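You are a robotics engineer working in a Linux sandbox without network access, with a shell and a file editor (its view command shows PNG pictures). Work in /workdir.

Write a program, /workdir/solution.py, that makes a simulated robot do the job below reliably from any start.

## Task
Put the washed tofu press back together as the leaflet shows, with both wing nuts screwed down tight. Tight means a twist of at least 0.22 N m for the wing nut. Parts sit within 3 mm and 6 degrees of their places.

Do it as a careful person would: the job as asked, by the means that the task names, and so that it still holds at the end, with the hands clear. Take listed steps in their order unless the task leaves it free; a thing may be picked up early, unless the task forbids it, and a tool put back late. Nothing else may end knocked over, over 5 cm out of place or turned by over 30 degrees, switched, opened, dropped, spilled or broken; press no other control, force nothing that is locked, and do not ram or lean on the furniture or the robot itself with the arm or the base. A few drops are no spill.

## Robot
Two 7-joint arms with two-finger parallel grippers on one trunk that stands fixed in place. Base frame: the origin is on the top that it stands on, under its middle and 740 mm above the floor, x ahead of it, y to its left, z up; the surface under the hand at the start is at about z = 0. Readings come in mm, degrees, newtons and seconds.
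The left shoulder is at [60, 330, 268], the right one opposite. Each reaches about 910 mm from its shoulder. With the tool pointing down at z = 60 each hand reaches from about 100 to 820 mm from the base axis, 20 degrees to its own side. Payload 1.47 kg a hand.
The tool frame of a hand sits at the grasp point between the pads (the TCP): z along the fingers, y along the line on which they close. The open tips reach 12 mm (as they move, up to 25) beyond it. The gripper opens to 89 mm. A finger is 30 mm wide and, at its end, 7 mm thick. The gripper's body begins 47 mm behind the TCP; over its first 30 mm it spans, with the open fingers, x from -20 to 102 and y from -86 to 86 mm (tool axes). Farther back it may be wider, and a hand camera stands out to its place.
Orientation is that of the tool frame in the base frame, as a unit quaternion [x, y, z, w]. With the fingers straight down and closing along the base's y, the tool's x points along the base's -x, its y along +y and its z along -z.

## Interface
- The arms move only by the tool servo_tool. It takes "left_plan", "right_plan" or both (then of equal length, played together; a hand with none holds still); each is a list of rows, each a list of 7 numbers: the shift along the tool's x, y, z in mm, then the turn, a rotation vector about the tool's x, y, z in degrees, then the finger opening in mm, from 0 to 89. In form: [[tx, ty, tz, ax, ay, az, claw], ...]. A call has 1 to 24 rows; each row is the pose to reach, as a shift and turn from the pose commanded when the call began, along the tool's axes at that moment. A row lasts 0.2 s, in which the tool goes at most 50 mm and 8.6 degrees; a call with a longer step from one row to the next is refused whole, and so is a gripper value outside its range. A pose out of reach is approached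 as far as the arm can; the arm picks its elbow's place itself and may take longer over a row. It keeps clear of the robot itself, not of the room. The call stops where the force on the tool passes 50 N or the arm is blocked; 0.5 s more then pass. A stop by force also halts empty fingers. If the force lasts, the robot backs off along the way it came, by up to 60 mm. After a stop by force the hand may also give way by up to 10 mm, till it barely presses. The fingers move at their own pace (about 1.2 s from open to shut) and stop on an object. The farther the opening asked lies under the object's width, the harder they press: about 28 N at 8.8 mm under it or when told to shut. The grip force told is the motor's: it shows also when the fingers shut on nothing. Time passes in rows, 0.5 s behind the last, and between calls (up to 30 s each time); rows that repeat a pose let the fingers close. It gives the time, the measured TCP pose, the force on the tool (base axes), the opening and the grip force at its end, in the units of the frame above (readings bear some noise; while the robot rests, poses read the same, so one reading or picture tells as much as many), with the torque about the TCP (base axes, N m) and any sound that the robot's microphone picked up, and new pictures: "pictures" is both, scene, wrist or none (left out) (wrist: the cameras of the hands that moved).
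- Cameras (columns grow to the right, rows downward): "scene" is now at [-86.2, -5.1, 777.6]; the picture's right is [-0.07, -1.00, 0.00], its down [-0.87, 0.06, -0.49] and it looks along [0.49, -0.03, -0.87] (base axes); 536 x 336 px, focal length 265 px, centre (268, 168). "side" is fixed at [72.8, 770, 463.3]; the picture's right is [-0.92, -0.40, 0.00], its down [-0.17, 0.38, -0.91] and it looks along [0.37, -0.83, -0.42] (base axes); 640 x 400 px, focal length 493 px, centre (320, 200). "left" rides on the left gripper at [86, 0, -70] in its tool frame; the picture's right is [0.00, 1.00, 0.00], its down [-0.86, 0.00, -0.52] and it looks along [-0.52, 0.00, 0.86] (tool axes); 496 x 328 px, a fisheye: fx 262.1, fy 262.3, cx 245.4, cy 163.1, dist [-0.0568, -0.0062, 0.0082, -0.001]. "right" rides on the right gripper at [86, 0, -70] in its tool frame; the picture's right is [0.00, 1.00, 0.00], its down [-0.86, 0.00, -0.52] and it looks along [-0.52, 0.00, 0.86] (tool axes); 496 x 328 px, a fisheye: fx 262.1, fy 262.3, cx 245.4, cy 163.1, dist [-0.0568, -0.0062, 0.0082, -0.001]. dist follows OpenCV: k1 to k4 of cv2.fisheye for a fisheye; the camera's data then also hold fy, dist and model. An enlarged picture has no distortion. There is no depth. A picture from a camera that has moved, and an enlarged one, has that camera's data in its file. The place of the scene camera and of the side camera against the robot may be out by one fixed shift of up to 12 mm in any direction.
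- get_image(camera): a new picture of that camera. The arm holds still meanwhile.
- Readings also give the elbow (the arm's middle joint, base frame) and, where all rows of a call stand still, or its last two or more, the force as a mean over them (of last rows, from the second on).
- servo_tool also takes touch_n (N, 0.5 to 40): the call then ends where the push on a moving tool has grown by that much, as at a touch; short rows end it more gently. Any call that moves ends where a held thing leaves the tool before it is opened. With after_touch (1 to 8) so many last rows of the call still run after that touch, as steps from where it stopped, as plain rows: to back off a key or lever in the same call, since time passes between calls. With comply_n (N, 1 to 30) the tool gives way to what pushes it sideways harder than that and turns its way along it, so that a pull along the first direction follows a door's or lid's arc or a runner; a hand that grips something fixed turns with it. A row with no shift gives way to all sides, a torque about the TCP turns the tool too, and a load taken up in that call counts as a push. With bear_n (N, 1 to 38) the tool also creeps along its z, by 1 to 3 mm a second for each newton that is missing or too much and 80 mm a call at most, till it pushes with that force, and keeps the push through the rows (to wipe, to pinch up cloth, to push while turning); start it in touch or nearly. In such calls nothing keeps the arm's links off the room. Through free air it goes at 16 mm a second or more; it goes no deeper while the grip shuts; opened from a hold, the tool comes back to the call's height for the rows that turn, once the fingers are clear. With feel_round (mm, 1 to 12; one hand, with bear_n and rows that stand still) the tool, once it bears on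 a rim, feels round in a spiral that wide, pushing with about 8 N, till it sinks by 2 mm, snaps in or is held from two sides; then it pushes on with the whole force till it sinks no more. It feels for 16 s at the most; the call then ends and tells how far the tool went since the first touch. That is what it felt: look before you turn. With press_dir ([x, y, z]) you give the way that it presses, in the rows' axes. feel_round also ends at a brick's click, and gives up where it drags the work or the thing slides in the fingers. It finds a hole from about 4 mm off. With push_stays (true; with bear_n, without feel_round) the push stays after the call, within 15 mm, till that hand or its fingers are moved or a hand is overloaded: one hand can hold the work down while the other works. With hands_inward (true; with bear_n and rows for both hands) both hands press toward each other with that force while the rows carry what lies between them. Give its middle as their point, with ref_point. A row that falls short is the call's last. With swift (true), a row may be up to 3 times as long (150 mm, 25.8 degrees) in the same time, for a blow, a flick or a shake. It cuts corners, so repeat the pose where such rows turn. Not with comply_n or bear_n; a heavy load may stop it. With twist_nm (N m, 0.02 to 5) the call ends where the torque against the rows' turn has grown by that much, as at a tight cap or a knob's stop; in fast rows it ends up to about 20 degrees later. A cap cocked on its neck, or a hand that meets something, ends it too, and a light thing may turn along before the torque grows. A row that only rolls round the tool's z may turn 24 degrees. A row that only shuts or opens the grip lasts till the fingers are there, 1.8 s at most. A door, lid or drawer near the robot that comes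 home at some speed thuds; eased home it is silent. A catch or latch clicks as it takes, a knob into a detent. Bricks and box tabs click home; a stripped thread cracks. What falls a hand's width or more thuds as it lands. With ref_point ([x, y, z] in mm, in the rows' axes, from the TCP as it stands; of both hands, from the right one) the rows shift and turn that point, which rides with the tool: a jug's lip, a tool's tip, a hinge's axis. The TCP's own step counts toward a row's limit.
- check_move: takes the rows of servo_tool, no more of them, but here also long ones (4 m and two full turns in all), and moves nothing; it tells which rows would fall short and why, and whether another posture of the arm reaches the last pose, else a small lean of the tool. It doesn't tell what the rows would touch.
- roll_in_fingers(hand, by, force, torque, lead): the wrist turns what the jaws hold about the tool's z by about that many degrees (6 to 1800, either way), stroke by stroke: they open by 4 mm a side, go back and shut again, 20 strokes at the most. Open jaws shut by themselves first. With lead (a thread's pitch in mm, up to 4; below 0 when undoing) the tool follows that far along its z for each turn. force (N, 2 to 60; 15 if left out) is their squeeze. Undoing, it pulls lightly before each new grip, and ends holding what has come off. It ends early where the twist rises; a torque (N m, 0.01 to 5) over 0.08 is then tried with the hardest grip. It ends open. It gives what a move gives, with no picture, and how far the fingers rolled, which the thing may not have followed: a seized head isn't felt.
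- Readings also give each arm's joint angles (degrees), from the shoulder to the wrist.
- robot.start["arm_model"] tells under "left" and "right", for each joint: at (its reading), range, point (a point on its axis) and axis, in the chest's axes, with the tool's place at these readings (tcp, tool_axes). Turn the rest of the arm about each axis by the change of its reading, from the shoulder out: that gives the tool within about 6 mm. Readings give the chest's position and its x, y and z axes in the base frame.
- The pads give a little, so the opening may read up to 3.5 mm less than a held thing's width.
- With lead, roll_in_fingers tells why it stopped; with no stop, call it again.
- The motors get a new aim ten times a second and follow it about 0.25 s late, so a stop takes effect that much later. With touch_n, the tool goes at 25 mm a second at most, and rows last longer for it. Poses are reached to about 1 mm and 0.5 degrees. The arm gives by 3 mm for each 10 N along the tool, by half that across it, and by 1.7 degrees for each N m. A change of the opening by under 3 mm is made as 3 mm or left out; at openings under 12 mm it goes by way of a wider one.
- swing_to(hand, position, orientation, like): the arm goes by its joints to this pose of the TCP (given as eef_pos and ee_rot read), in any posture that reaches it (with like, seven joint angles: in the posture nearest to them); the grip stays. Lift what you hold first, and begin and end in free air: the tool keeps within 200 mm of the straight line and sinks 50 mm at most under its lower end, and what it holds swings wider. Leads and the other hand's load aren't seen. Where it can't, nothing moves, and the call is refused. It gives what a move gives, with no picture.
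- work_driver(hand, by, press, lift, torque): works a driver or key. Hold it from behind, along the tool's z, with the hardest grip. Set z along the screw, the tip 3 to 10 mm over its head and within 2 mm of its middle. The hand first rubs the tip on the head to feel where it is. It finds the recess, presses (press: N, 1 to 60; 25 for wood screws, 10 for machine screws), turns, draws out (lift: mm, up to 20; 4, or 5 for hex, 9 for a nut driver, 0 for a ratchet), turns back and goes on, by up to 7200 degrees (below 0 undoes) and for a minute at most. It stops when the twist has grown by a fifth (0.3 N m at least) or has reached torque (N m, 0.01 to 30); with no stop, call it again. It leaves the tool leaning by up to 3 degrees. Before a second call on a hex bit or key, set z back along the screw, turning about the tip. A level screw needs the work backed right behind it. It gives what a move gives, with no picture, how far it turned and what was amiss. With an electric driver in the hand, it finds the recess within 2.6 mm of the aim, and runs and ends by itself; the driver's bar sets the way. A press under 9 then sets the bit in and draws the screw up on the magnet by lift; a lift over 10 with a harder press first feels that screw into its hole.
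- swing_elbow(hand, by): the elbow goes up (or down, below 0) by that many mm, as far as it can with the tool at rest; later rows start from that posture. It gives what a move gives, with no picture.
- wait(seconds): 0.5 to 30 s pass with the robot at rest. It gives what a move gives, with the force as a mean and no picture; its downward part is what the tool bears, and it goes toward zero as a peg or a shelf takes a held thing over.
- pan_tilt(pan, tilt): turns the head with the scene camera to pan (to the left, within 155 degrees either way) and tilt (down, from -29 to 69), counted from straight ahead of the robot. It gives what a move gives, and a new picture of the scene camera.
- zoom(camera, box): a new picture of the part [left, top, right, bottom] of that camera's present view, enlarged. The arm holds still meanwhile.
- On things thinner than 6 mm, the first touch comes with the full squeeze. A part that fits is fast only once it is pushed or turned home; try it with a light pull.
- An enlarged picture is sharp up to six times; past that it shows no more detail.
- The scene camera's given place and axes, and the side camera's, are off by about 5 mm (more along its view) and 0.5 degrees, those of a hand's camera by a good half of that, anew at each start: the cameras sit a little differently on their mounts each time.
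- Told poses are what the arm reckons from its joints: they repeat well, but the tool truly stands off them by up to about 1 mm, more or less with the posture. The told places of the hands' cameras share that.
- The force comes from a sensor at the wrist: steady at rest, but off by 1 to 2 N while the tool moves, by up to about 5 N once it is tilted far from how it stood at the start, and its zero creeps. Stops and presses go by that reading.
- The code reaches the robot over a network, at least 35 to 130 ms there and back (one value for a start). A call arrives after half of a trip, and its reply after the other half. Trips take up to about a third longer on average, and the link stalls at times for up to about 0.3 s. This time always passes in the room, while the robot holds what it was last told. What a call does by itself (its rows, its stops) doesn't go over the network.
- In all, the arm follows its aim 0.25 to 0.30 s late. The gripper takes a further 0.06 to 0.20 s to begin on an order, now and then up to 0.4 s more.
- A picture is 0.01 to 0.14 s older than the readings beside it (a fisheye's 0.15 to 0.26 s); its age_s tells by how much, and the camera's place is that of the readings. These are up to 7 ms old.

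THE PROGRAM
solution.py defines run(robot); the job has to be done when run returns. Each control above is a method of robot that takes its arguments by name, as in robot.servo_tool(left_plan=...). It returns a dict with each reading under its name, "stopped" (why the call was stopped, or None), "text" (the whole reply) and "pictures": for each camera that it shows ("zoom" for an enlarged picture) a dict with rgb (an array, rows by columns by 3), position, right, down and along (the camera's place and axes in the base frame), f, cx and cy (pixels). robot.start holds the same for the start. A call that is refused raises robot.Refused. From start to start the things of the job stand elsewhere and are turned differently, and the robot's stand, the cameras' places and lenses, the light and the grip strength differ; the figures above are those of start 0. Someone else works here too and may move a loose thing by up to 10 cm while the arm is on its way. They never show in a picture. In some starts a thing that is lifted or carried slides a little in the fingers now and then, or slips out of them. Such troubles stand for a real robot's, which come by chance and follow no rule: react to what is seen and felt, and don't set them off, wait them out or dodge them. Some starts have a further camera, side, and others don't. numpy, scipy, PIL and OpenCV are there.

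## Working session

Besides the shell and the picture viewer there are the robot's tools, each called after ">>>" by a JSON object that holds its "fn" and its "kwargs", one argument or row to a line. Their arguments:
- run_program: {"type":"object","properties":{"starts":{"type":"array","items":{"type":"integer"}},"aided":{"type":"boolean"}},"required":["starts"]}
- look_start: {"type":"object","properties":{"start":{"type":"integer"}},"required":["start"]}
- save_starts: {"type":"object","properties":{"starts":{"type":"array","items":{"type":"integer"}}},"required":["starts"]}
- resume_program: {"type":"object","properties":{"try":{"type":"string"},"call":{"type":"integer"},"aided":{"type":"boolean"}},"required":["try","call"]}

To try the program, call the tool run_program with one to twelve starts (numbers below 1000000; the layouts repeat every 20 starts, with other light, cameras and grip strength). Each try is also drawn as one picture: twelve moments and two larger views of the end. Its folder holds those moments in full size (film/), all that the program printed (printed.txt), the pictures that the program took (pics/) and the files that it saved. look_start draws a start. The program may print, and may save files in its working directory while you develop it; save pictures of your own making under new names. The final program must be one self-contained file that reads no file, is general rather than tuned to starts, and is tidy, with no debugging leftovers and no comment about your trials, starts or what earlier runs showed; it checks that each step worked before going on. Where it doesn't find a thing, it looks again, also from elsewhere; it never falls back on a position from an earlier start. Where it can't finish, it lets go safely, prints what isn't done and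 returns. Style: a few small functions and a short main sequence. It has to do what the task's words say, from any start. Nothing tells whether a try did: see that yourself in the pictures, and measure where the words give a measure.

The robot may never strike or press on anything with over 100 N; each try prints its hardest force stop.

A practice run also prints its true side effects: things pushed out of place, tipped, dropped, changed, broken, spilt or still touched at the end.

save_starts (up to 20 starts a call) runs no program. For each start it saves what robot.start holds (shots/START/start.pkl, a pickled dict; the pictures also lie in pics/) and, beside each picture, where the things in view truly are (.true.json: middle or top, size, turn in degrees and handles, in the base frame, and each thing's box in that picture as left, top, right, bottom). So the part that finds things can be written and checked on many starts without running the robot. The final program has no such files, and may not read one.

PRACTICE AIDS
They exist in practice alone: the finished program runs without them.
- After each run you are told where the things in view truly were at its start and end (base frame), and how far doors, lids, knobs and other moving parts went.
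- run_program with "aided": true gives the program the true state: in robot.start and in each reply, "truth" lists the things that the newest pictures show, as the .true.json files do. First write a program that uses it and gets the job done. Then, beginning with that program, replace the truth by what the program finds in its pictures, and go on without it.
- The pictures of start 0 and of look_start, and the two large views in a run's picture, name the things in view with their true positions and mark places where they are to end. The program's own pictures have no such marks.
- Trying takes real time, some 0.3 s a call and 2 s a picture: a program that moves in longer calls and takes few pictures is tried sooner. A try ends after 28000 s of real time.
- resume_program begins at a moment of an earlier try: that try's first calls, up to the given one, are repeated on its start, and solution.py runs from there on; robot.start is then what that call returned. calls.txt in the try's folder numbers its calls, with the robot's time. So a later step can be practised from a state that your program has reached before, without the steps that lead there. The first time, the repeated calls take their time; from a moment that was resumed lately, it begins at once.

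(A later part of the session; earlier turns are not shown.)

```bash
cd /workdir; cat dev/p8_parts.py
```

```text
from p7_look import *
# ---------------------------------------------------------------- getting hold of things

LAY_DOWN, DETOUR = "lay down", 8


def grip(arm, thing, grasp):
    """Shuts the fingers; where they meet something of another width, opens them again."""
    arm.fingers(grasp.width - grasp.slack - 10)
    note("grip", arm.gap, arm.reading("force"))  #D
    if not -3.5 - grasp.slack < arm.gap - grasp.width < 3.5:
        arm.fingers(grasp.width + grasp.play)
        return False
    arm.held, arm.hold, arm.width = thing, inv(grasp.tool), arm.gap
    return True


def pick(arm, thing, grasp):
    """Goes down on the thing from above it and lifts it; tells whether it is then in the hand."""
    tool, opening = thing.pose @ grasp.tool @ inv(arm.bias), min(OPEN, grasp.width + grasp.play)
    arm.fingers(opening)
    if arm.line(raised(tool, 8), 5, touch_n=6):
        if thing.kind is NUT:
            arm.line(raised(tool, -5), 1, touch_n=2.5)
            arm.go(raised(arm.aim, finger_reach(grasp.width - grasp.slack) - finger_reach(opening) + 0.5))
        else:
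            arm.line(tool, 2.5, touch_n=6)
    note("down", str(arm.reply["stopped"])[:18], (arm.pose - tool)[:3, 3])  #D
    taken = arm.pose[2, 3] - tool[2, 3] < 3.5 and grip(arm, thing, grasp)
    free = arm.rise(15, 5, touch_n=12)
    arm.check_hold()
    if taken and not free:
        note("stuck", arm.reply["stopped"])  #D
        arm.line(tool, 3, touch_n=4)
        let_go(arm)
    arm.rise(35, 20)
    arm.check_hold()
    return taken and free


def take(cell, thing, planner):
    """Looks closely at the thing and picks it up by the best of the planner's plans; gives that plan, or None."""
    seen_from, misses = None, 0
    for _ in range(14):
        if thing.pose is None:
            seek(cell, thing)
            seen_from = None
        plans = planner(cell, thing)
        if not plans:
            arm = face_anyhow(cell, thing.middle, 280) if seen_from is None else None
            if arm is None:
                break
        else:
            arm, grasp, angles = plans[0][1:4]
            note("plan", thing.kind.name, arm.name, plans[0].cost, untwist(grasp.tool), angles, plans[0].sequel is not None)  #D
            try:
                cell.travel(arm, raised(thing.pose @ grasp.tool, HOVER), angles)
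                if not arm.reaches(thing.pose @ grasp.tool):
                    raise NoWay("out of reach")
            except NoWay:
                note("refused", sys.exc_info()[1])  #D
                arm.shun(thing.pose @ grasp.tool)
                continue
            if seen_from is not None and gap_between(seen_from, arm.aim)[0] < 25:
                if pick(arm, thing, grasp):
                    thing.sought_at.clear()
                    return plans[0]
                misses += 1
                if misses >= 2:
                    arm.shun(thing.pose @ grasp.tool)
                if misses == 4:
                    break
        if arm.opening < OPEN:
            arm.fingers(OPEN)
        refind(cell, arm, thing)
        seen_from = arm.aim
    return None


def measure_hold(cell, arm, view):
    """Finds how the thing lies in the fingers, between which it may have slid."""
    thing, closing = arm.held, np.abs(arm.hold[1, :3]) > 0.7
    for slide, swivel in ((2.5, 3), (8, 8), (25, 12)):
        spread = np.r_[np.where(closing, 0.6, slide), np.where(closing, swivel, 3 if thing.kind is NUT else 0.7)]
        pose, share, _ = fit(thing.kind, view.tool @ arm.hold, [view], spread, cell.around())
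        dump("hold", view, [(thing.kind, pose)], share, untwist(inv(view.tool @ arm.hold) @ pose))  #D
        if share > 0.45:
            arm.hold, thing.pose = inv(view.tool) @ pose, pose
            return
    raise Trouble(f"the {thing.kind.name} can't be made out in the hand")


def let_go(arm):
    thing, thing.pose = arm.held, arm.load_pose
    arm.held = None
    arm.fingers(arm.width + (18 if thing.kind is NUT else 7))
    arm.rise(35)


def lay_down(cell, arm, target):
    """Lowers what the hand holds at the target until it touches, and lets go."""
    thing, goal = arm.held, target @ inv(arm.hold) @ inv(arm.bias)
    cell.travel(arm, raised(goal, 25), descent=25)
    if arm.line(raised(goal, 5), 4, touch_n=4):
        arm.line(raised(goal, -12), 1.2, touch_n=2)
    let_go(arm)
    thing.pose = thing.kind.settled(target)


def set_down(arm):
    """Lowers what the hand holds where it is, until it rests, and lets go."""
    arm.line(raised(arm.aim, -arm.aim[2, 3]), 5, touch_n=4)
    arm.check_hold()
    let_go(arm)


def put_aside(cell, arm):
    """Lays what the hand holds on a free place, or else down where it is."""
    thing, hand = arm.held, swept_hand(round(arm.width), 8)
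    for attitude in (thing.kind.settled(arm.load_pose), arm.load_pose):
        places = free_places(cell, thing, attitude)
        tools = [raised(place, 5) @ inv(arm.hold) for place in places]
        costs = [crowding(hand, tool, cell.obstacles()) for tool in tools] + cell.postures(arm, tools, 110)[1] if tools else []
        if min(costs, default=np.inf) < np.inf:
            with contextlib.suppress(NoWay):
                return lay_down(cell, arm, places[np.argmin(costs)])
    set_down(arm)


def shifting_plans(cell, thing, places, grasps, steepest=50):
    """Ways to take the thing and lay it down at one of the places."""
    plans = plans_for(cell, thing, thing.pose, [raised(place, 5) for place in places], grasps, steepest)
    return [plan._replace(target=raised(plan.target, -5), sequel=LAY_DOWN) for plan in plans]


def pushes(cell, thing):
    """Headings and distances by which the thing could be pushed into the open, the best first."""
    obstacles, skin, options = cell.obstacles(thing), apply(raised(thing.pose, 3), thing.kind.skin[::2]), []
    least = clearance(skin, obstacles, 2) - 1.5
    halos = [np.vstack([skin + way * out + (0, 0, up) for out, up in ((9, 0), (17, 0), (25, 0), (50, 60))])
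             for way in circle((0, 0, 0), 1, 8)]
    edges = [yaw_of(pose) + np.arange(0, 360, 90) for shape, pose in obstacles
             if shape in (BASE, *BOARDS) and shape.distance(apply(inv(pose), skin)).min() < 25]
    for heading in np.concatenate([yaw_of(thing.pose) + np.arange(0, 360, 22.5), *edges]):
        for distance in range(15, 260, 15):
            move = apply(turn("z", heading), (distance, 0, 0))
            spot = (thing.middle + move)[:2]
            if clearance(skin + move, obstacles, 2) < least or max(*(TABLE[0] - spot), *(spot - TABLE[1])) > -20 - distance / 3:
                break
            blocked = np.mean([clearance(halo + move, obstacles, 1) < 0 for halo in halos])
            cramped = max(0, 190 - norm(cell.feet - spot, axis=1).min()) + max(0, 130 - spot[0])
            known = sum(np.exp(-norm(spot - place) / 30) for place in thing.stuck_at)
            options.append((12 * np.sqrt(blocked) + distance / 30 + cramped / 8 + 8 * known, heading, distance))
    return sorted(options)


def pushers(cell, thing, heading, distance):
    """Ways for the shut fingers to make that push: the cost, and the tool's poses at the start and the end."""
    line, hand, obstacles = upright(*thing.middle[:2], 0, heading), swept_hand(0, 0), cell.obstacles(thing)
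    skin = apply(inv(line) @ thing.pose, thing.kind.skin)
    skin = skin[np.abs(skin[:, 1]) < 20]
    back = skin[:, 0].min()
    rear = skin[skin[:, 0] < back + 15, 2]
    heights = [rear.min() + lift for lift in (2, 6, 10, 12) if rear.min() + lift < rear.max() - 3]
    leans = [(0, 0, 0)] + [lean for angle in (20, 36) for lean in circle((0, 0, 0), angle, 8)]
    for lean, yaw in itertools.product(leans, (90, -90)):
        tip = twist([0, 0, 0, *lean]) @ pointing_down(0, 0, finger_reach(0), yaw)
        tip = raised(tip, -apply(tip, hand_shape(0).corners)[:, 2].min())
        for height in heights:
            tools = [line @ shift(x, 0, height) @ tip
                     for x in np.linspace(back - 12 - abs(lean[1]) / 3, back + distance - 3, 3 + distance // 25)]
            cost = abs(lean[0]) / 25 + abs(lean[1]) / 15 + (height - rear.min()) / 4
            for tool in [*tools, raised(tools[0], HOVER)]:
                cost += crowding(hand, tool, obstacles) / len(tools) if cost < np.inf else 0
            if cost < np.inf and thing.kind.distance(apply(inv(thing.pose) @ tools[0], hand.skin)).min() > 1.5:
                yield cost, tools[0], tools[-1]
                break


def best_push(cell, thing):
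    """The cost of the best push, the arm and its posture, and the tool's poses at the start and the end."""
    best, tried = (np.inf,) * 5, set()
    for cost, heading, distance in pushes(cell, thing):
        if cost + 4 > best[0]:
            break
        ways = [] if heading in tried else list(pushers(cell, thing, heading, distance))
        for arm in cell.arms if ways else ():
            tried.add(heading)
            angles, costs = cell.postures(arm, [first for _, first, _ in ways], 80)
            ends, reached = arm.chain.solve(np.array([last for *_, last in ways]), angles)
            costs += np.where(reached, cell.tightness(arm, ends), np.inf) + [cost + way[0] for way in ways]
            k = costs.argmin()
            best = min(best, (costs[k], arm, angles[k], *ways[k][1:]), key=lambda option: option[0])
    return best


def nudge(cell, thing):
    """Pushes a thing that can't be taken where it lies into the open."""
    thing.stuck_at.append(thing.middle[:2])
    for _ in range(4):
        cost, arm, angles, first, last = best_push(cell, thing)
        if cost == np.inf:
            break
        note("nudge", thing.kind.name, cost, arm.name, thing.middle, (last - first)[:2, 3], slant(first), angles)  #D
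        arm.fingers(0)
        arm.shun(first)
        try:
            cell.travel(arm, raised(first, HOVER), angles)
        except NoWay:
            continue
        if arm.line(raised(first, 30)) and arm.line(first, 4, touch_n=4):
            arm.line(last, 4, touch_n=5)
            way = (arm.aim - first)[:3, 3] * (1, 1, 0)
            thing.pose = shift(*unit(way) * max(0, norm(way) - 8)) @ thing.pose
            arm.line(shift(*-3 * unit(way)) @ arm.aim)
        arm.rise(HOVER, 30)
        return
    thing.lose()
    raise Trouble(f"the {thing.kind.name} lies where it can be neither taken nor pushed")


def meeting(cell, first, second):
    """Where one hand can pass a thing to the other, each leaning to its own side; or None."""
    giver, taker = first.grasp.tool, second.grasp.tool
    hands = [hand_shape(min(OPEN, round(first.grasp.width + play))) for play in (0, 12)]
    comer = apply(inv(giver) @ taker, swept_hand(second.grasp.width, 20).skin)
    if giver[:3, 2] @ taker[:3, 2] > 0.5 or min(hand.distance(comer).min() for hand in hands) < 10:
        return None
    axes = [unit(giver[:3, 2] + taker[:3, 2]), unit(giver[:3, 2] - taker[:3, 2])]
    pose = shift(360, 0, 230)
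    pose[:3, :3] = Rotation.align_vectors([(0, 0, -1), (0, -first.arm.side, 0)], axes)[0].as_matrix()
    costs = [cell.postures(plan.arm, [pose @ plan.grasp.tool @ shift(z=-back) for back in (0, 90)])[1] for plan in (first, second)]
    return pose if np.max(costs) < 8 else None


def handover_plans(cell, thing, targets):
    """A plan whose target is a meeting with the other hand and whose sequel is that hand's plan."""
    grasps = [grasp for grasp in grasps_of(thing.kind) if np.abs(grasp.tool[:3, 2]).max() > 0.99]
    firsts = plans_for(cell, thing, thing.pose, [thing.pose], grasps, breadth=20)
    seconds = [plan for target in targets if firsts for plan in plans_for(cell, thing, target, [target], grasps, breadth=20)]
    pairs = sorted(((first, second) for first in firsts for second in seconds if first.arm is not second.arm
                    and abs(first.grasp.tool[0, 3] - second.grasp.tool[0, 3]) > 45),
                   key=lambda pair: pair[0].cost + pair[1].cost)
    for first, second in pairs[:3000]:
        pose = meeting(cell, first, second)
        if pose is not None:
            return [first._replace(target=pose, sequel=second)]
    return []


def hand_over(cell, giver, pose, plan):
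    """Passes the held thing to the other hand at the meeting pose."""
    thing, taker = giver.held, plan.arm
    cell.travel(giver, pose @ inv(giver.hold))
    measure_hold(cell, giver, giver.look(apply(giver.load_pose, thing.kind.corners)))
    taker.fingers(plan.grasp.width + 20)
    cell.travel(taker, thing.pose @ plan.grasp.tool @ shift(z=-90))
    measure_hold(cell, giver, giver.look(thing.outline))
    tool = thing.pose @ plan.grasp.tool @ inv(taker.bias)
    taker.go(tool @ shift(z=-45))
    if not (taker.line(tool, 4, touch_n=4) and grip(taker, thing, plan.grasp)):
        taker.go(tool @ shift(z=-90))
        raise Trouble(f"the {thing.kind.name} could not be handed over")
    giver.held = None
    giver.fingers(giver.width + 12)
    giver.go(giver.aim @ shift(z=-90))
    taker.check_hold()


def fetch(cell, thing, planner):
    """Gets the thing into a hand, after as much shifting, pushing or passing as that takes; gives the last plan."""
    for _ in range(10):
        plan = take(cell, thing, planner)
        if plan is None:
            if thing.pose is not None:
                nudge(cell, thing)
        elif plan.sequel is None:
            return plan
        elif plan.sequel is LAY_DOWN:
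            lay_down(cell, plan.arm, plan.target)
            thing.shifts += 1
        else:
            hand_over(cell, plan.arm, plan.target, plan.sequel)
            return plan.sequel
    raise Trouble(f"the {thing.kind.name} can't be got hold of")


# ---------------------------------------------------------------- the wooden parts

# Heights over the seat: at the entry a part first meets the others, at the release the hand can go no lower,
# and from the lodge on it can't miss its seat.
Step = collections.namedtuple("Step", "kind seat entry release lodge")
STEPS = [Step(FLOOR, shift(z=24), 9, 0, 2.5),
         *[Step(LONG_WALL, shift(0, 37 * side, 19), 5, 0, 2.2) for side in SIDES],
         *[Step(SHORT_WALL, upright(76 * side, 0, 24, 90), 55, 19, 23) for side in SIDES],
         Step(LID, shift(z=36), 43, 0, 35),
         Step(BAR, shift(z=BAR_TOP - 16), 35, 0, 26)]


def line_up(cell, arm, seat, entry):
    """Brings the held part to just over its seat, by what the hand's camera shows of both; tells if it got there."""
    thing, height = arm.held, max(OVER_STUDS - seat[2, 3], entry + 20)
    cell.travel(arm, raised(cell.base.pose @ seat @ inv(arm.hold), height), descent=height - entry)
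    for _ in range(5):
        view = arm.look(np.vstack([apply(cell.base.pose, BASE.points), apply(arm.load_pose, thing.kind.corners)]))
        measure_hold(cell, arm, arm.look(thing.outline, False) if thing.kind is NUT else view)
        if not measure_base(cell, arm, view):
            raise Moved("the base has been moved")
        error = untwist(inv(cell.base.pose @ seat) @ thing.pose)
        note("error", error)  #D
        if norm(error[:2]) < 0.35 and abs(error[5]) * thing.kind.extent[0] < 25 and abs(error[2]) < entry + 10:
            break
        goal = raised(cell.base.pose @ seat @ inv(arm.hold), entry + 6) @ inv(view.tool) @ arm.aim
        if not (arm.line(raised(goal, max(error[2] - entry - 6, 4)), 10) and arm.line(goal, 5, touch_n=7)):
            arm.check_hold()
            arm.shun(cell.base.pose @ seat @ inv(arm.hold))
            return False
    return True


def lower(cell, arm, seat, step):
    """Lowers the held part into its seat, feeling round for it if need be; tells whether it lodged."""
    def height():
        return arm.load_pose[2, 3] - (cell.base.pose @ seat)[2, 3]

    hand, goal = swept_hand(round(arm.width), 6).skin, cell.base.pose @ seat @ inv(arm.hold)
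    stops = [stop for stop in np.arange(-3, step.lodge) if clearance(apply(raised(goal, max(stop, 0)), hand), cell.obstacles()) > 1]
    if not stops:
        raise Trouble(f"the {step.kind.name} is held so that the hand is in the way")
    arm.line(raised(arm.aim, stops[0] - height()), 2.5, touch_n=6)
    note("lowered", stops[0], str(arm.reply["stopped"])[:18], untwist(inv(cell.base.pose @ seat) @ arm.load_pose))  #D
    arm.check_hold()
    if height() > step.lodge:
        down = (-arm.aim[2, :3]).tolist()
        arm.play([[0, 0, 0, 0, 0, 0, arm.opening]] * 2, bear_n=9, feel_round=3, press_dir=down)
        note("felt", str(arm.reply["stopped"])[20:60], untwist(inv(cell.base.pose @ seat) @ arm.load_pose))  #D
        arm.check_hold()
    return height() <= step.lodge


def insert(cell, arm, seat, step):
    for _ in range(3):
        if line_up(cell, arm, seat, step.entry) and lower(cell, arm, seat, step):
            return
    raise Trouble(f"the {step.kind.name} doesn't go in")


def misfit(cell, thing, seat):
    """How far the thing is from the seat: sideways, in height and in degrees."""
    place = min((cell.base.pose @ seat @ twin for twin in thing.kind.twins), key=lambda pose: gap_between(pose, thing.pose)[1])
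    offset = thing.middle - apply(place, thing.kind.middle)
    return np.array([norm(offset[:2]), offset[2], gap_between(place, thing.pose)[1]])


def sits(cell, arm, thing, seat):
    """Looks whether the thing sits in the seat, first from where the hand is if that is near, then also from the sides."""
    arm.fingers(OPEN)
    near, merit, views = norm((arm.aim - cell.base.pose)[:2, 3]) < 150 and arm.line(raised(arm.aim, 45)), 0, []
    for swivel in (None, 70, -70):
        if near if swivel is None else face(cell, arm, cell.base.pose[:3, 3], 330, [(swivel, -10), (swivel, 10), (0, 0)]):
            thing.pose = cell.base.pose @ seat if merit < SURE else thing.pose
            view, before = arm.look(cell.base.outline), cell.base.pose
            unmoved = measure_base(cell, arm, view)
            for earlier in views:
                earlier.pose = cell.base.pose @ inv(before) @ earlier.pose
            if not unmoved:
                continue
            merit, thing.pose = surest(examine(thing.kind, raised(cell.base.pose @ seat, lift), view, (2, 2, 3, 2, 2, 2),
                                               cell.occluders(thing), views) for lift in (0, 8, 18))
            dump("sits", view, [(thing.kind, thing.pose)], merit, misfit(cell, thing, seat), others=cell.occluders(thing))  #D
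            if merit > 0.45 and (np.abs(misfit(cell, thing, seat)) < (2.6, 1.8, 3)).all():
                return True
            views.append(view)
    if merit < LIKELY:
        thing.lose()
    return False


def press_home(cell, arm, thing):
    """Pushes on the middle of the thing's top with shut fingers."""
    top = apply(thing.pose, thing.kind.skin)
    top = top[norm(top[:, :2] - thing.middle[:2], axis=1) < 14, 2].max()
    tools = [pointing_down(*thing.middle[:2], top + finger_reach(0), yaw_of(thing.pose) + yaw) for yaw in range(0, 360, 90)]
    angles, costs = cell.postures(arm, tools, 60)
    costs += [crowding(swept_hand(0, 0), raised(tool, -3), cell.obstacles(thing)) for tool in tools]
    note("press_home", thing.kind.name, costs)  #D
    if costs.min() < np.inf:
        tool = tools[costs.argmin()]
        arm.fingers(0)
        cell.travel(arm, raised(tool, 30), angles[costs.argmin()])
        arm.line(raised(tool, -20), 3, touch_n=10)
        arm.go(raised(tool, 35), 10)


def settles(cell, thing, step):
    """Whether the thing is in its seat, or goes there when it is pressed."""
    arm = min(cell.arms, key=lambda arm: norm((arm.aim - cell.base.pose)[:3, 3]))
    for press in (False, True):
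        if thing.pose is None or (misfit(cell, thing, step.seat) > (7, step.lodge + 3, 12)).any():
            return False
        if press:
            press_home(cell, arm, thing)
        if sits(cell, arm, thing, step.seat):
            return True
    return False


def assemble(cell, thing, step):
    """Brings the part from wherever it is into its seat."""
    kind, grasps = thing.kind, grasps_of(thing.kind)

    def planner(cell, thing):
        targets = [raised(cell.base.pose @ step.seat @ twin, step.release) for twin in kind.twins]
        leeway = 0.6 * np.degrees(np.arctan2(kind.extent[1], kind.extent[2]))
        righted = (place for twin in kind.twins[::2] for tilt in (0, -leeway, leeway)
                   for place in free_places(cell, thing, turn("x", tilt) @ twin))
        return (plans_for(cell, thing, thing.pose, targets, grasps)
                or shifting_plans(cell, thing, righted, grasps)
                or handover_plans(cell, thing, targets)
                or shifting_plans(cell, thing, free_places(cell, thing, kind.settled(thing.pose)), grasps))

    if cell.holder(thing) or not settles(cell, thing, step):
        if not cell.holder(thing):
            plan = fetch(cell, thing, planner)
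            thing.aimed_at = inv(cell.base.pose) @ raised(plan.target, -step.release)
        arm = cell.holder(thing)
        insert(cell, arm, thing.aimed_at, step)
        let_go(arm)
        if not settles(cell, thing, step):
            raise Trouble(f"the {kind.name} doesn't sit in its place")
    thing.step, thing.seat, thing.pose = step, step.seat, cell.base.pose @ step.seat
```

```bash
cd /workdir; cat dev/p6_cell.py
```

```text
from p5_arm import *
# ---------------------------------------------------------------- the table with all that is on it; ways and grasps

TRAVEL_HEIGHTS, HOVER, BERTH = (105.0, 170.0, 230.0, 300.0), 65.0, 230.0
Grasp = collections.namedtuple("Grasp", "tool width cost play slack", defaults=[14, 0])
Plan = collections.namedtuple("Plan", "cost arm grasp angles target sequel", defaults=[None])


class Thing:
    """A thing's pose is None while it is not known; its seat is its pose on the base, once it is there."""

    def __init__(self, kind, pose=None):
        self.kind, self.pose, self.seat = kind, pose, None
        self.step, self.aimed_at, self.turned_by = None, None, None
        self.sought_at, self.stuck_at, self.shifts = [], [], 0

    @property
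    def middle(self):
        return apply(self.pose, self.kind.middle)

    @property
    def outline(self):
        return apply(self.pose, self.kind.corners)

    def lose(self):
        self.sought_at.append(self.pose)
        self.pose = self.seat = self.step = None


def clearance(points, obstacles, limit=25.0):
    """The least distance of the points from the table and the obstacles, up to the limit."""
    columns = np.ascontiguousarray(points.T)
    low, high = columns.min(1), columns.max(1)
    least = min(limit, low[2])
    for shape, pose in obstacles:
        axes, middle = pose[:3, :3], apply(pose, shape.middle)
        if (np.abs(middle - (low + high) / 2) < np.abs(axes) @ shape.extent + (high - low) / 2 + least).all():
            local = axes.T @ (columns - middle[:, None])
            near = local[:, (np.abs(local) < shape.extent[:, None] + least).all(0)]
            if near.size:
                least = min(least, shape.distance(near.T + shape.middle).min())
    return least


def robot_body(feet, margin):
    """The trunk and the columns that carry the shoulders, grown by the margin."""
    body = Shape()
    trunk, column = ((0, 70, 56), (70, 300, 36)), ((0, 14, 65), (14, 190, 48), (190, 340, 66))
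    for foot, levels in zip(feet, (trunk, column, column)):
        for low, high, radius in levels:
            body.solid(np.vstack([circle((*foot, z), radius + margin * (high > 14), 12) for z in (low, high)]))
    return body


class Cell:
    """The robot and what it knows of the things on the table."""

    def __init__(self, robot):
        self.robot = robot
        self.arms = [Arm(robot, "left"), Arm(robot, "right")]
        self.things = [Thing(kind) for kind in (LEAFLET, BASE, LONG_WALL, LONG_WALL, SHORT_WALL, SHORT_WALL, LID, BAR,
                                                FLOOR, NUT, NUT, *BOARDS)]
        self.head_correction = np.eye(4)
        self.feet = self.arms[0].feet
        mast = Shape()
        mast.rod(0, 50, 300, 800)
        self.frame = [(robot_body(self.feet, 15), np.eye(4)), (mast, np.eye(4))]
        self.parked = {arm: [] for arm in self.arms}
        for arm in self.arms:
            arm.blockers = [(robot_body(self.feet, 0), np.eye(4))]
        self.rests = {arm: self.postures(arm, [arm.rest_pose])[0][0] for arm in self.arms}
        self.parked = {arm: [(arm.chain.bulk(self.rests[arm]), np.eye(4))] for arm in self.arms}

    def of(self, *kinds):
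        return [thing for thing in self.things if thing.kind in kinds]

    @property
    def base(self):
        return self.of(BASE)[0]

    def set_base(self, pose):
        self.base.pose = pose
        for thing in self.seated():
            thing.pose = None if pose is None else pose @ thing.seat

    def seated(self):
        return [thing for thing in self.things if thing.seat is not None]

    def holder(self, thing=None):
        """The arm that holds the thing, or anything."""
        return next((arm for arm in self.arms if arm.held and thing in (None, arm.held)), None)

    def forget_refusals(self):
        for arm in self.arms:
            arm.refused.clear()

    def other(self, arm):
        return self.arms[arm is self.arms[0]]

    def around(self, *left_out):
        """Shape and pose of each thing on the table."""
        left_out += tuple(arm.held for arm in self.arms)
        return [(thing.kind, thing.pose) for thing in self.things if thing not in left_out and thing.pose is not None]

    def obstacles(self, *left_out):
        return self.around(*left_out) + self.frame

    def occluders(self, *things):
        """All that may hide the things, with what the hands hold."""
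        return [(other.kind, other.pose) for other in self.things if other not in things and other.pose is not None]

    def postures(self, arm, poses, lift=0.0):
        """For each pose the arm's best posture and its cost, which is infinite where there is none.

        The arm must also be able to rise from there by the lift.
        """
        poses = np.array(poses)
        angles, costs = arm.chain.postures(poses)
        costs += np.abs(angles - arm.angles).mean(2) / 100
        for refused in arm.refused:
            apart = inv(refused) @ poses
            costs[(norm(apart[:, :3, 3], axis=1) < 30) & (apart.trace(axis1=1, axis2=2) > 3.8)] += 10
        left = np.nonzero(costs < np.inf)
        if len(left[0]):
            costs[left] += self.tightness(arm, angles[left])
            if lift:
                higher, reached = arm.chain.solve(raised(poses[left[0]], lift), angles[left])
                costs[left] += np.where(reached, self.tightness(arm, higher), np.inf)
        best = np.arange(len(costs)), costs.argmin(1)
        return angles[best], costs[best]

    def tightness(self, arm, angles):
        """The cost of the arm's nearness to tall things and to the robot, for each posture."""
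        points = arm.chain.links(angles).reshape(-1, 3)
        room = points[:, 2].copy()
        for shape, pose in self.obstacles() + self.parked[self.other(arm)]:
            if apply(pose, shape.corners)[:, 2].max() > 100:
                room = np.minimum(room, shape.distance(apply(inv(pose), points)))
        corners, tools = hand_shape(OPEN).corners[::2], arm.chain.forward(angles)[0]
        hands = corners @ tools[:, :3, :3].transpose(0, 2, 1) + tools[:, None, :3, 3]
        apart = self.parked[self.other(arm)][0][0].distance(hands.reshape(-1, 3)) if self.parked[self.other(arm)] else room
        room = np.minimum(room.reshape(len(angles), -1).min(1) - 52, apart.reshape(len(angles), -1).min(1))
        clear = (room > 0) & arm.chain.clears_itself(angles, corners)
        return np.where(clear, 2 * np.exp(-np.abs(room) / 15), np.inf)

    def carried(self, arm):
        """Points on the hand and on what it holds, in the tool's frame."""
        points = hand_shape(round(arm.gap)).skin
        return points if arm.held is None else np.vstack([points, apply(arm.hold, arm.held.kind.skin)])

    def swing_is_free(self, arm, start, end):
        other, points = self.other(arm), self.carried(arm)
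        robot = self.frame + [(other.chain.bulk(other.angles), np.eye(4)), (hand_shape(OPEN), other.pose)]
        path = np.linspace(start, end, int(np.abs(end - start).max() / 4) + 2)
        spots = [apply(pose, points) for pose in arm.chain.forward(path)[0]]
        links = arm.chain.links(path).reshape(-1, 3)
        margin = min(5, clearance(spots[0], robot) - 4, clearance(spots[-1], robot) - 4)
        return (arm.chain.clears_itself(path, points[::3]).all()
                and clearance(links, self.around(), 60) > 52 and clearance(links, robot, 40) > 30
                and all(spot[:, 2].min() > TRAVEL_HEIGHTS[0] - 20 and clearance(spot, self.around()) > 20
                        and clearance(spot, robot) > margin for spot in spots))

    def stations(self, arm, pose, angles):
        """Places over the pose, if possible well in front of the robot, from or to which the arm may swing.

        Each comes with its cost and the arm's posture.
        """
        points, things = apply(pose, self.carried(arm)), self.around()
        lifts = np.unique(np.maximum(np.array(TRAVEL_HEIGHTS) - points[:, 2].min(), 0))
        x, y = (self.feet - pose[:2, 3]).T
        out = max([0, *(x + np.sqrt(np.abs(BERTH ** 2 - y ** 2)))[np.abs(y) < BERTH]])
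        least, parts = min(10, clearance(points, things) - 1), np.linspace(0.1, 1, 10)
        moves = np.array([(0, 0, lift) for lift in lifts] + [
            (out, 0, lift) for lift in lifts
            if out and all(clearance(points + (part * out, 0, part * lift), things) > least for part in parts)])
        poses = np.array([shift(*move) @ pose for move in moves])
        postures, reached = arm.chain.solve(poses, np.tile(angles, (len(poses), 1)))
        costs = moves[:, 2] + 3 * (out - moves[:, 0])
        return list(zip(costs[reached], poses[reached], postures[reached]))

    def routes(self, arm, goal, angles):
        """A pose above the hand, one above the goal and the postures from one to the other: the direct ways first."""
        ways = list(itertools.product(self.stations(arm, arm.aim, arm.angles), self.stations(arm, goal, angles)))
        ways.sort(key=lambda way: way[0][0] + way[1][0])
        yield from ((start, end, [before, after]) for (_, start, before), (_, end, after) in ways)
        halts = []
        for pose, seed in ((arm.aim, arm.angles), (goal, angles)):
            poses = np.array([pointing_down(360, y, z, yaw_of(pose)) for z in (220, 330)
                              for y in (arm.shoulder[1], np.clip(pose[1, 3], -400, 400), arm.shoulder[1] / 3)])
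            postures, reached = arm.chain.solve(poses, np.tile(seed, (len(poses), 1)))
            halts.append(list(postures[reached]))
        for between in [[halt] for halt in halts[0] + halts[1]] + list(itertools.product(*halts)):
            yield from ((start, end, [before, *between, after]) for (_, start, before), (_, end, after) in ways)

    def hop(self, arm, goal, angles):
        """Rises, swings over to the goal in the given posture, and stays above it; tells whether there was a way."""
        free = functools.cache(lambda before, after: self.swing_is_free(arm, np.array(before), np.array(after)))
        rises = functools.cache(lambda move: norm(move) < 3 or arm.reaches(shift(*move) @ arm.aim))
        for start, end, postures in self.routes(arm, goal, angles):
            move, stops = tuple((start - arm.aim)[:3, 3]), [tuple(posture) for posture in postures]
            if all(map(free, stops, stops[1:])) and rises(move):
                if norm(move) >= 3:
                    arm.go(start, 40)
                for halt in postures[1:-1]:
                    arm.swing(arm.chain.forward(halt[None])[0][0], halt)
                arm.swing(end, postures[-1])
                return True
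        return False

    def unwind(self, arm):
        """Gets the arm out of a corner: high up, and then into an easy posture in front of its shoulder."""
        front = pointing_down(380, arm.shoulder[1], 340, 0)
        note("unwind", arm.name, arm.aim[:3, 3], arm.angles)  #D
        for x, z in ((0, 220), (300, 220), (300, 340)):
            if gap_between(arm.aim, front)[0] > 10 and (x == 0 or arm.aim[2, 3] > OVER_STUDS + 30):
                arm.line(shift(max(0, x - arm.aim[0, 3]), 0, max(0, z - arm.aim[2, 3])) @ arm.aim, touch_n=10)
        if gap_between(arm.aim, front)[0] > 10 and arm.aim[2, 3] > 260:
            arm.swing(front, self.postures(arm, [front])[0][0])

    def approach(self, arm, goal, angles):
        if not self.hop(arm, goal, angles):
            self.unwind(arm)
            if not self.hop(arm, goal, angles):
                raise NoWay(f"the {arm.name} arm has no free way")

    def travel(self, arm, goal, angles=None, descent=0.0):
        """Brings the tool to the goal over the top of everything, in a posture that suits the descent from there."""
        if angles is None:
            (angles,), (cost,) = self.postures(arm, [raised(goal, -descent)], descent)
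            if cost == np.inf:
                raise NoWay(f"the {arm.name} arm doesn't reach")
        distance, angle = gap_between(arm.aim, goal)
        if distance > 25 or angle > 20 or np.abs(angles - arm.angles).max() > 60:
            if self.other(arm).held is None:
                self.park(self.other(arm))
            self.approach(arm, goal, angles)
        if not arm.reaches(goal):
            raise NoWay(f"the {arm.name} arm can't get down there")
        arm.go(goal, 40)

    def park(self, arm):
        if gap_between(arm.aim, arm.rest_pose)[0] > 100:
            self.approach(arm, arm.rest_pose, self.rests[arm])


@functools.lru_cache(None)
def grasps_of(kind):
    """Ways to pinch the part from an edge of a pair of its faces, with how much each is disliked."""
    grasps = []
    for frame, width, half_x, half_z, dislike in kind.pinches:
        for quarter in range(4):
            along, across = (half_x, half_z) if quarter % 2 == 0 else (half_z, half_x)
            edge = frame @ turn("y", 90 * quarter) @ shift(z=-across)
            depths = [depth for depth in (26, 21, 17, 14, 10.5, 7) if depth < 2 * across]
            offsets = [offset for offset in range(-54, 55, 6) if abs(offset) <= max(0, along - 8)]
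            for offset, depth, lean, spin in itertools.product(offsets, depths, range(-45, 46, 15), (0, 180)):
                tool = edge @ shift(offset, 0, depth) @ turn("y", lean) @ turn("z", spin) @ shift(z=-finger_reach(width))
                cost = (offset / 20) ** 2 + abs(lean) / 30 + 5 * (1 - depth / depths[0]) + 3 * (quarter % 2)
                grasps.append(Grasp(tool, width, cost + dislike))
    return grasps


@functools.lru_cache(None)
def swept_hand(width, play):
    """The hand as it closes on that width from that much wider."""
    opening, hand = min(OPEN, round(width + play)), Shape()
    hand.include(hand_shape(opening), shift(z=finger_reach(width) - finger_reach(opening)))
    return hand


def crowding(hand, tool, obstacles):
    """The cost of the hand's nearness to the obstacles; the finger tips may come close to what lies under them."""
    if clearance(apply(raised(tool, 1.2), hand.skin), obstacles, 3) < 2.4:
        return np.inf
    studs = min((hand.distance(apply(inv(tool) @ pose, STUD_AXES)).min() - 4 for shape, pose in obstacles if shape is BASE),
                default=np.inf)
    return np.inf if studs < 2 else 10 / max(min(studs, clearance(apply(raised(tool, 10), hand.skin), obstacles, 12)), 1)


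def slant(tools):
    return np.degrees(np.arccos(np.clip(-tools[..., 2, 2], -1, 1)))


def plans_for(cell, thing, start, targets, grasps, steepest=50, breadth=3.5):
    """Ways to take the thing from the start and bring it to one of the targets, the best first."""
    targets, tools = np.reshape(targets, (-1, 4, 4)), np.array([grasp.tool for grasp in grasps])
    first, last = slant(start @ tools), slant(targets[:, None] @ tools)
    costs = ((first / 45) ** 2 + (last / 45) ** 2 + [grasp.cost for grasp in grasps]
             + norm((targets - start)[:, None, :2, 3], axis=2) / 300)
    obstacles, plans = cell.obstacles(thing), []

    @functools.cache
    def taking(index):
        hand = swept_hand(grasps[index].width, grasps[index].play)
        cost = crowding(hand, start @ tools[index], obstacles)
        return cost if cost < np.inf and thing.kind.distance(apply(tools[index], hand.skin)).min() > 3 else np.inf

    pairs = sorted(zip(*np.nonzero((first < 50) & (last < steepest))), key=lambda pair: costs[pair])
    options = ((costs[pair] + taking(pair[1]), costs[pair], grasps[pair[1]], targets[pair[0]])
               for pair in pairs if taking(pair[1]) < np.inf)
    for _ in range(16):
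        batch = list(itertools.islice(options, 120))
        if not batch or plans and batch[0][1] + 7 > plans[0].cost + breadth:
            break
        free = [(cost + crowding(swept_hand(grasp.width, 8), target @ grasp.tool, obstacles), grasp, target)
                for cost, _, grasp, target in batch]
        free = [option for option in free if option[0] < np.inf]
        for arm in cell.arms if free else ():
            angles, there = cell.postures(arm, [start @ grasp.tool for _, grasp, _ in free], HOVER)
            both = there + cell.postures(arm, [target @ grasp.tool for _, grasp, target in free], 110)[1]
            plans += [Plan(cost + both[k], arm, grasp, angles[k], target)
                      for k, (cost, grasp, target) in enumerate(free) if cost + both[k] < 45]
        plans.sort(key=lambda plan: plan.cost)
    return plans


def free_places(cell, thing, attitude):
    """Poses in that attitude on open, level ground, some on either side of the table."""
    attitude = thing.kind.grounded(attitude)
    halves = np.abs(apply(attitude, thing.kind.corners)[:, :2]).max(0) + 22
    ground = box_corners(*[np.linspace(-half, half, int(half / 2.5)) for half in halves], [0])
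    obstacles, places = cell.obstacles(thing), []
    boards = [item for item in obstacles if item[0] in BOARDS]
    for side in SIDES:
        spots = sorted(itertools.product(range(160, 520, 30), range(side * 90, side * 500, side * 30)),
                       key=lambda spot: norm(np.subtract(spot, (380, side * 280))))
        poses = (upright(*spot, z, yaw) for spot in spots for z in (8, 0) for yaw in range(0, 360, 30))
        level = (pose for pose in poses if clearance(apply(raised(pose, 5), ground), obstacles) > 4.5
                 and (pose[2, 3] == 0 or any(board.distance(apply(inv(at) @ raised(pose, -4), ground)).max() < 0
                                             for board, at in boards)))
        places += [pose @ attitude for pose in itertools.islice(level, 20)]
    return places
```

```bash
cd /workdir; cat dev/p5_arm.py; cat dev/ev.sh dev/lg.sh dev/sumlog.sh
```

```text
from p4_detect import *
# ---------------------------------------------------------------- the arms

MOUNT = shift(86.2, 0, -70.5) @ turn("y", -31.1) @ turn("z", 90)
OPEN = 89


class Trouble(Exception):
    """A step did not work out."""


class Moved(Trouble):
    """The base is no longer where the step was aimed."""


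class NoWay(Trouble):
    """The arm can't go where it should."""


def pointing_down(x, y, z, yaw, lean=0.0):
    """A tool pose with the camera on the side of the yaw."""
    return upright(x, y, z, yaw) @ turn("x", 180) @ turn("y", lean)


class Chain:
    """An arm's kinematics, for many postures at once."""

    def __init__(self, model, chest):
        self.rest, self.limits = np.array(model["at"]), np.array(model["range"]) + (2, -2)
        self.points, self.axes = apply(chest, model["point"]), unit(np.array(model["axis"])) @ chest[:3, :3].T
        self.tool = shift(*model["tcp"])
        self.tool[:3, :3] = Rotation.from_matrix(np.array(model["tool_axes"]).T).as_matrix()
        self.tool = chest @ self.tool

    def forward(self, angles):
        """The tool's poses, and each joint's place and axis."""
        frames, points, axes = np.tile(np.eye(4), (len(angles), 1, 1)), [], []
        for point, axis, angle in zip(self.points, self.axes, np.radians(angles - self.rest).T):
            points.append(frames[:, :3, :3] @ point + frames[:, :3, 3])
            axes.append(frames[:, :3, :3] @ axis)
            step = np.tile(np.eye(4), (len(angles), 1, 1))
            step[:, :3, :3] = Rotation.from_rotvec(angle[:, None] * axis).as_matrix()
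            step[:, :3, 3] = point - step[:, :3, :3] @ point
            frames = frames @ step
        return frames @ self.tool, np.stack(points, 1), np.stack(axes, 1)

    def links(self, angles):
        """Points along the forearm and the wrist."""
        tools, points, axes = self.forward(angles)
        elbow, wrist = points[:, 3], points[:, 5]
        forearm = axes[:, 4] * ((elbow - wrist) * axes[:, 4]).sum(1, keepdims=True)
        neck = tools[:, :3, 3] - 240 * tools[:, :3, 2]
        return np.stack([wrist + part * forearm for part in np.linspace(0, 1, 8)] + [elbow, points[:, 6], neck], 1)

    def housing(self, points, axes):
        """Where the upper arm starts, to one side of the shoulder."""
        return points[..., 1, :] + 90 * axes[..., 1, :] * np.sign(self.axes[0, 2])

    def clears_itself(self, angles, carried):
        """Whether the points that the tool carries stay off the shoulder and the upper arm."""
        tools, points, axes = self.forward(angles)
        spots = carried @ tools[:, :3, :3].transpose(0, 2, 1) + tools[:, None, :3, 3]
        housing, clear = self.housing(points, axes), np.ones(len(angles), bool)
        for end in (points[:, 1], points[:, 2]):
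            span, offsets = (end - housing)[:, None], spots - housing[:, None]
            along = np.clip((offsets * span).sum(2, keepdims=True) / (span ** 2).sum(2, keepdims=True), 0, 1)
            clear &= norm(offsets - along * span, axis=2).min(1) > 66
        return clear

    def bulk(self, angles):
        """The room that the upper arm and the forearm take in one posture, with the margin that the robot keeps."""
        _, (points,), (axes,) = self.forward(angles[None])
        housing = self.housing(points, axes)
        ball = 80 * unit(np.delete(box_corners(*[(-1, 0, 1)] * 3), 13, 0))
        bulk = Shape()
        for ends in ([points[1], housing], [housing, points[2]], [points[3], points[5]], [points[5], points[6]]):
            bulk.solid(np.vstack([end + ball for end in ends]))
        return bulk

    def solve(self, goals, seeds):
        """Joint angles for each goal, keeping the elbow's swivel near its seed, and whether they reach it."""
        angles = seeds.copy()
        for count in range(45):
            tools, points, axes = self.forward(angles)
            turns = Rotation.from_matrix(goals[:, :3, :3] @ tools[:, :3, :3].transpose(0, 2, 1)).as_rotvec()
            error = np.c_[goals[:, :3, 3] - tools[:, :3, 3], 200 * turns]
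            rates = np.concatenate([np.cross(axes, tools[:, None, :3, 3] - points), 200 * axes], 2)
            pinned = (angles <= self.limits[:, 0]) | (angles >= self.limits[:, 1])
            pinned[:, 6] = False
            rates[pinned] *= 0.3
            swivel = np.zeros_like(angles)
            swivel[:, 2] = np.radians(seeds - angles)[:, 2] * 0.2 * (count < 30)
            error_left = error - np.einsum("nj,njk->nk", swivel, rates)
            push = np.linalg.solve(rates.transpose(0, 2, 1) @ rates + 100 * np.eye(6), error_left[..., None])
            step = np.degrees((rates @ push)[..., 0] + swivel)
            angles += step * np.minimum(1, 20 / np.maximum(np.abs(step).max(1, keepdims=True), 1e-9))
            angles[:, :6] = np.clip(angles[:, :6], *self.limits[:6].T)
        angles[:, 6] = (angles[:, 6] + 180) % 360 - 180
        return angles, (norm(error, axis=1) < 1) & (np.abs(angles[:, 6]) < self.limits[6, 1])

    def postures(self, goals):
        """Postures with the elbow swung to either side for each goal, with how awkward they are, or infinity."""
        swivels = np.array([0.0, 45, -45, 80, -80])
        away = goals[:, :3, 3] - 250 * goals[:, :3, 2] - self.points[0]
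        seeds = np.tile([0.0, 10, 0, 130, 0, 70, 0], (len(goals), len(swivels), 1))
        seeds[..., 0] = np.degrees(np.arctan2(away[:, 1:2], away[:, :1])) * np.sign(self.axes[0, 2]) - swivels
        seeds[..., 2] = swivels
        angles, reached = self.solve(np.repeat(goals, len(swivels), 0), seeds.reshape(-1, 7))
        slack = np.minimum(angles - self.limits[:, 0], self.limits[:, 1] - angles)
        awkward = (np.exp(-slack / (6, 6, 6, 4, 6, 6, 12)).sum(1) * 4 + (angles[:, 2] / 50) ** 2 + (angles[:, 4] / 70) ** 2
                   + 6 * np.exp(-np.abs(angles[:, 5]) / 12) + 8 * np.exp((10 - angles[:, 3]) / 30)
                   + np.exp((angles[:, 3] - 165) / 7))
        reached &= (angles[:, 5] > 8) & (np.abs(angles[:, 4]) < 110)
        return angles.reshape(len(goals), -1, 7), np.where(reached, awkward, np.inf).reshape(len(goals), -1)


class Arm:
    """One arm with its gripper and its camera."""

    def __init__(self, robot, name):
        self.robot, self.name, self.reply = robot, name, robot.start
        chest = shift(*robot.start["chest position"])
        chest[:3, :3] = np.array(robot.start["chest axes"]).T
        self.chain = Chain(robot.start["arm_model"][name], chest)
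        self.shoulder = self.chain.points[0]
        self.side, self.feet = np.sign(self.shoulder[1]), self.shoulder[:2] * [(0, 0), (1, 1), (1, -1)]
        self.rest_pose = pointing_down(self.shoulder[0] - 60, self.shoulder[1] + 400 * self.side, 240, 60 * self.side)
        self.lens = robot.start["pictures"][name]
        self.aim, self.opening = self.pose, OPEN
        self.correction, self.bias, self.blockers = np.eye(4), np.eye(4), []
        self.held, self.hold, self.width = None, None, None
        self.refused = []

    def reading(self, name):
        return np.array(self.reply[f"{self.name}_{name}"])

    @property
    def pose(self):
        pose = shift(*self.reading("eef_pos"))
        pose[:3, :3] = Rotation.from_quat(self.reading("ee_rot")).as_matrix()
        return pose

    @property
    def angles(self):
        return self.reading("joint angles")

    @property
    def gap(self):
        return float(self.reading("finger_gap"))

    @property
    def load_pose(self):
        return self.pose @ self.bias @ self.hold

    def shun(self, pose):
        """Notes a pose of the tool that didn't work, so that others are preferred."""
        self.refused.append(pose)

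    def check_hold(self):
        if self.held and (self.gap < self.opening + 4 or "left the tool" in str(self.reply["stopped"])):
            thing, self.held = self.held, None
            thing.pose = self.load_pose
            thing.lose()
            raise Trouble(f"the {thing.kind.name} slipped out")

    def rows_to(self, goal, step, degrees):
        six = untwist(inv(self.aim) @ goal)
        count = int(max(1, np.ceil(norm(six[:3]) / step), np.ceil(norm(six[3:]) / degrees)))
        return [[*(six * (row + 1) / count), self.opening] for row in range(min(count, 24))], count <= 24

    def play(self, rows, **options):
        """Runs the rows; tells whether they ran to their end."""
        try:
            self.reply = self.robot.servo_tool(**{f"{self.name}_plan": np.array(rows, float).tolist()}, **options)
        except self.robot.Refused as refusal:
            raise Trouble(f"a move was refused: {refusal}") from None
        heard(self)  #D
        self.aim = self.aim @ twist(rows[-1][:6])
        distance, angle = gap_between(self.aim, self.pose)
        arrived = not self.reply["stopped"] and distance < 4 and angle < 3
        if not arrived and not self.reply["stopped"]: note("SHORT", self.name, distance, angle, self.angles, self.reply["text"][:160])  #D
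        if not arrived or "bear_n" in options or "comply_n" in options:
            self.aim = self.pose
        return arrived

    def line(self, goal, step=30.0, degrees=8.0, **options):
        """Moves straight to the goal; tells whether it got there."""
        while True:
            rows, last = self.rows_to(goal, step, degrees)
            arrived = self.play(rows, **options)
            if last or not arrived:
                return arrived

    def reaches(self, goal):
        rows = np.array(self.rows_to(goal, 15, 8)[0]).tolist()
        return "fall short" not in self.robot.check_move(**{f"{self.name}_plan": rows})["text"]

    def go(self, goal, step=30.0):
        arrived = self.line(goal, step) or not self.reply["stopped"] and self.line(goal, step)
        self.check_hold()
        if not arrived:
            raise Trouble(f"the {self.name} hand was held up: {self.reply['stopped'] or 'out of reach'}")

    def rise(self, height, step=10.0, **options):
        """Moves up, and also away from the robot's body where that is too near; tells whether it got there."""
        goal, offsets = raised(self.aim, height), self.aim[:2, 3] - self.feet
        away = shift(*25 * unit(offsets[norm(offsets, axis=1).argmin()]))
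        return self.line(goal, step, **options) or not self.reply["stopped"] and self.line(away @ goal, step, **options)

    def fingers(self, opening):
        self.opening = float(np.clip(opening, 0, OPEN))
        self.play([[0, 0, 0, 0, 0, 0, self.opening]])

    def swing(self, goal, angles):
        """Goes by the joints; where the robot refuses, the way is taken in halves."""
        try:
            self.reply = self.robot.swing_to(hand=self.name, position=goal[:3, 3].tolist(), like=angles.tolist(),
                                             orientation=Rotation.from_matrix(goal[:3, :3]).as_quat().tolist())
        except self.robot.Refused as refusal:
            note("swing refused", self.angles, angles)  #D
            if np.abs(angles - self.angles)[:6].max() < 25:
                raise NoWay(f"the {self.name} arm finds no way: {refusal}") from None
            middle = (self.angles + angles) / 2
            self.swing(self.chain.forward(middle[None])[0][0], middle)
            self.swing(goal, angles)
        self.aim = self.pose
        heard(self)  #D
        self.check_hold()
        if self.reply["stopped"]:
            raise Trouble(f"the {self.name} arm was held up: {self.reply['stopped']}")

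    def box_round(self, points):
        """The part of the fisheye picture whose enlargement shows the points."""
        local = apply(inv(self.pose @ MOUNT @ self.correction), points)
        flat = np.clip(local[:, :2] / np.maximum(local[:, 2:], 20), -0.85, 0.85)
        half = np.ptp(flat, axis=0).max() / 2 + 0.06
        square = (flat.min(0) + flat.max(0)) / 2 + half * np.array([(-1, -1), (1, -1), (1, 1), (-1, 1)])
        angles = np.arctan(norm(square, axis=1, keepdims=True))
        pixels = unit(square) * angles * (1 + self.lens["dist"][0] * angles ** 2) * self.lens["f"]
        columns, rows = np.sort(pixels + (self.lens["cx"], self.lens["cy"]), axis=0).T
        height, width = self.lens["rgb"].shape[:2]
        left, top = np.clip([columns[1], rows[1]], 0, [width - 40, height - 40])
        right, bottom = np.clip([columns[2], rows[2]], [left + 40, top + 40], [width, height])
        return [float(value) for value in (left, top, right, bottom)]

    def look(self, points, settle=True):
        if settle:
            self.reply = self.robot.wait(seconds=0.5)
            self.check_hold()
        picture = self.robot.zoom(camera=self.name, box=self.box_round(points))["pictures"]["zoom"]
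        view = View(picture, self.correction)
        view.tool = view.told @ inv(MOUNT)
        view.gap = self.gap  #D
        view.blockers = [(hand_shape(round(self.gap), False), view.tool)] + self.blockers
        self.bias = inv(self.pose) @ view.tool
        if self.held:
            self.held.pose = self.load_pose
        return view
# ev.sh run 'from-pattern' count : events after the pattern
sed -n "/$2/,\$p" /workdir/runs/$1/log.txt | grep -E "^(plan|grip |TROUBLE|stuck|locate|STOP|nudge|SHORT|SAVED|refused|unwind|swing|felt|press_home|#.*(refind|sits))" | sed -E 's/(-?[0-9]+\.[0-9])[0-9]/\1/g; s/-0\.0/0/g; s/\] \[.*\]/]/; s/\(right hand\)|\(left hand\)//; s/; the commanded.*//; s/wing nut/nut/; s/^(#[0-9]+ refind [a-z ]+ [0-9.]+).*/\1/; s/^(grip [0-9.]+).*/\1/' | cut -c1-${W:-90} | sed -n "${4:-1},$3p"
# lg.sh run from to
sed -n "$2,$3p" /workdir/runs/$1/log.txt | grep -v "^STOP.*changed by as much" | sed -E 's/(-?[0-9]+\.[0-9])[0-9]/\1/g; s/-0\.0/0/g; s/ stopped in row/ row/' | cut -c1-${W:-140}
for d in "$@"; do echo "== $d"; grep -E "^(TROUBLE|STOP|HEARD|nudge|felt|refused|steps|calibrated)" /workdir/runs/$d/log.txt | sed 's/ stopped in row/ row/' | cut -c1-${W:-130} | uniq | head -${H:-40}; done
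```

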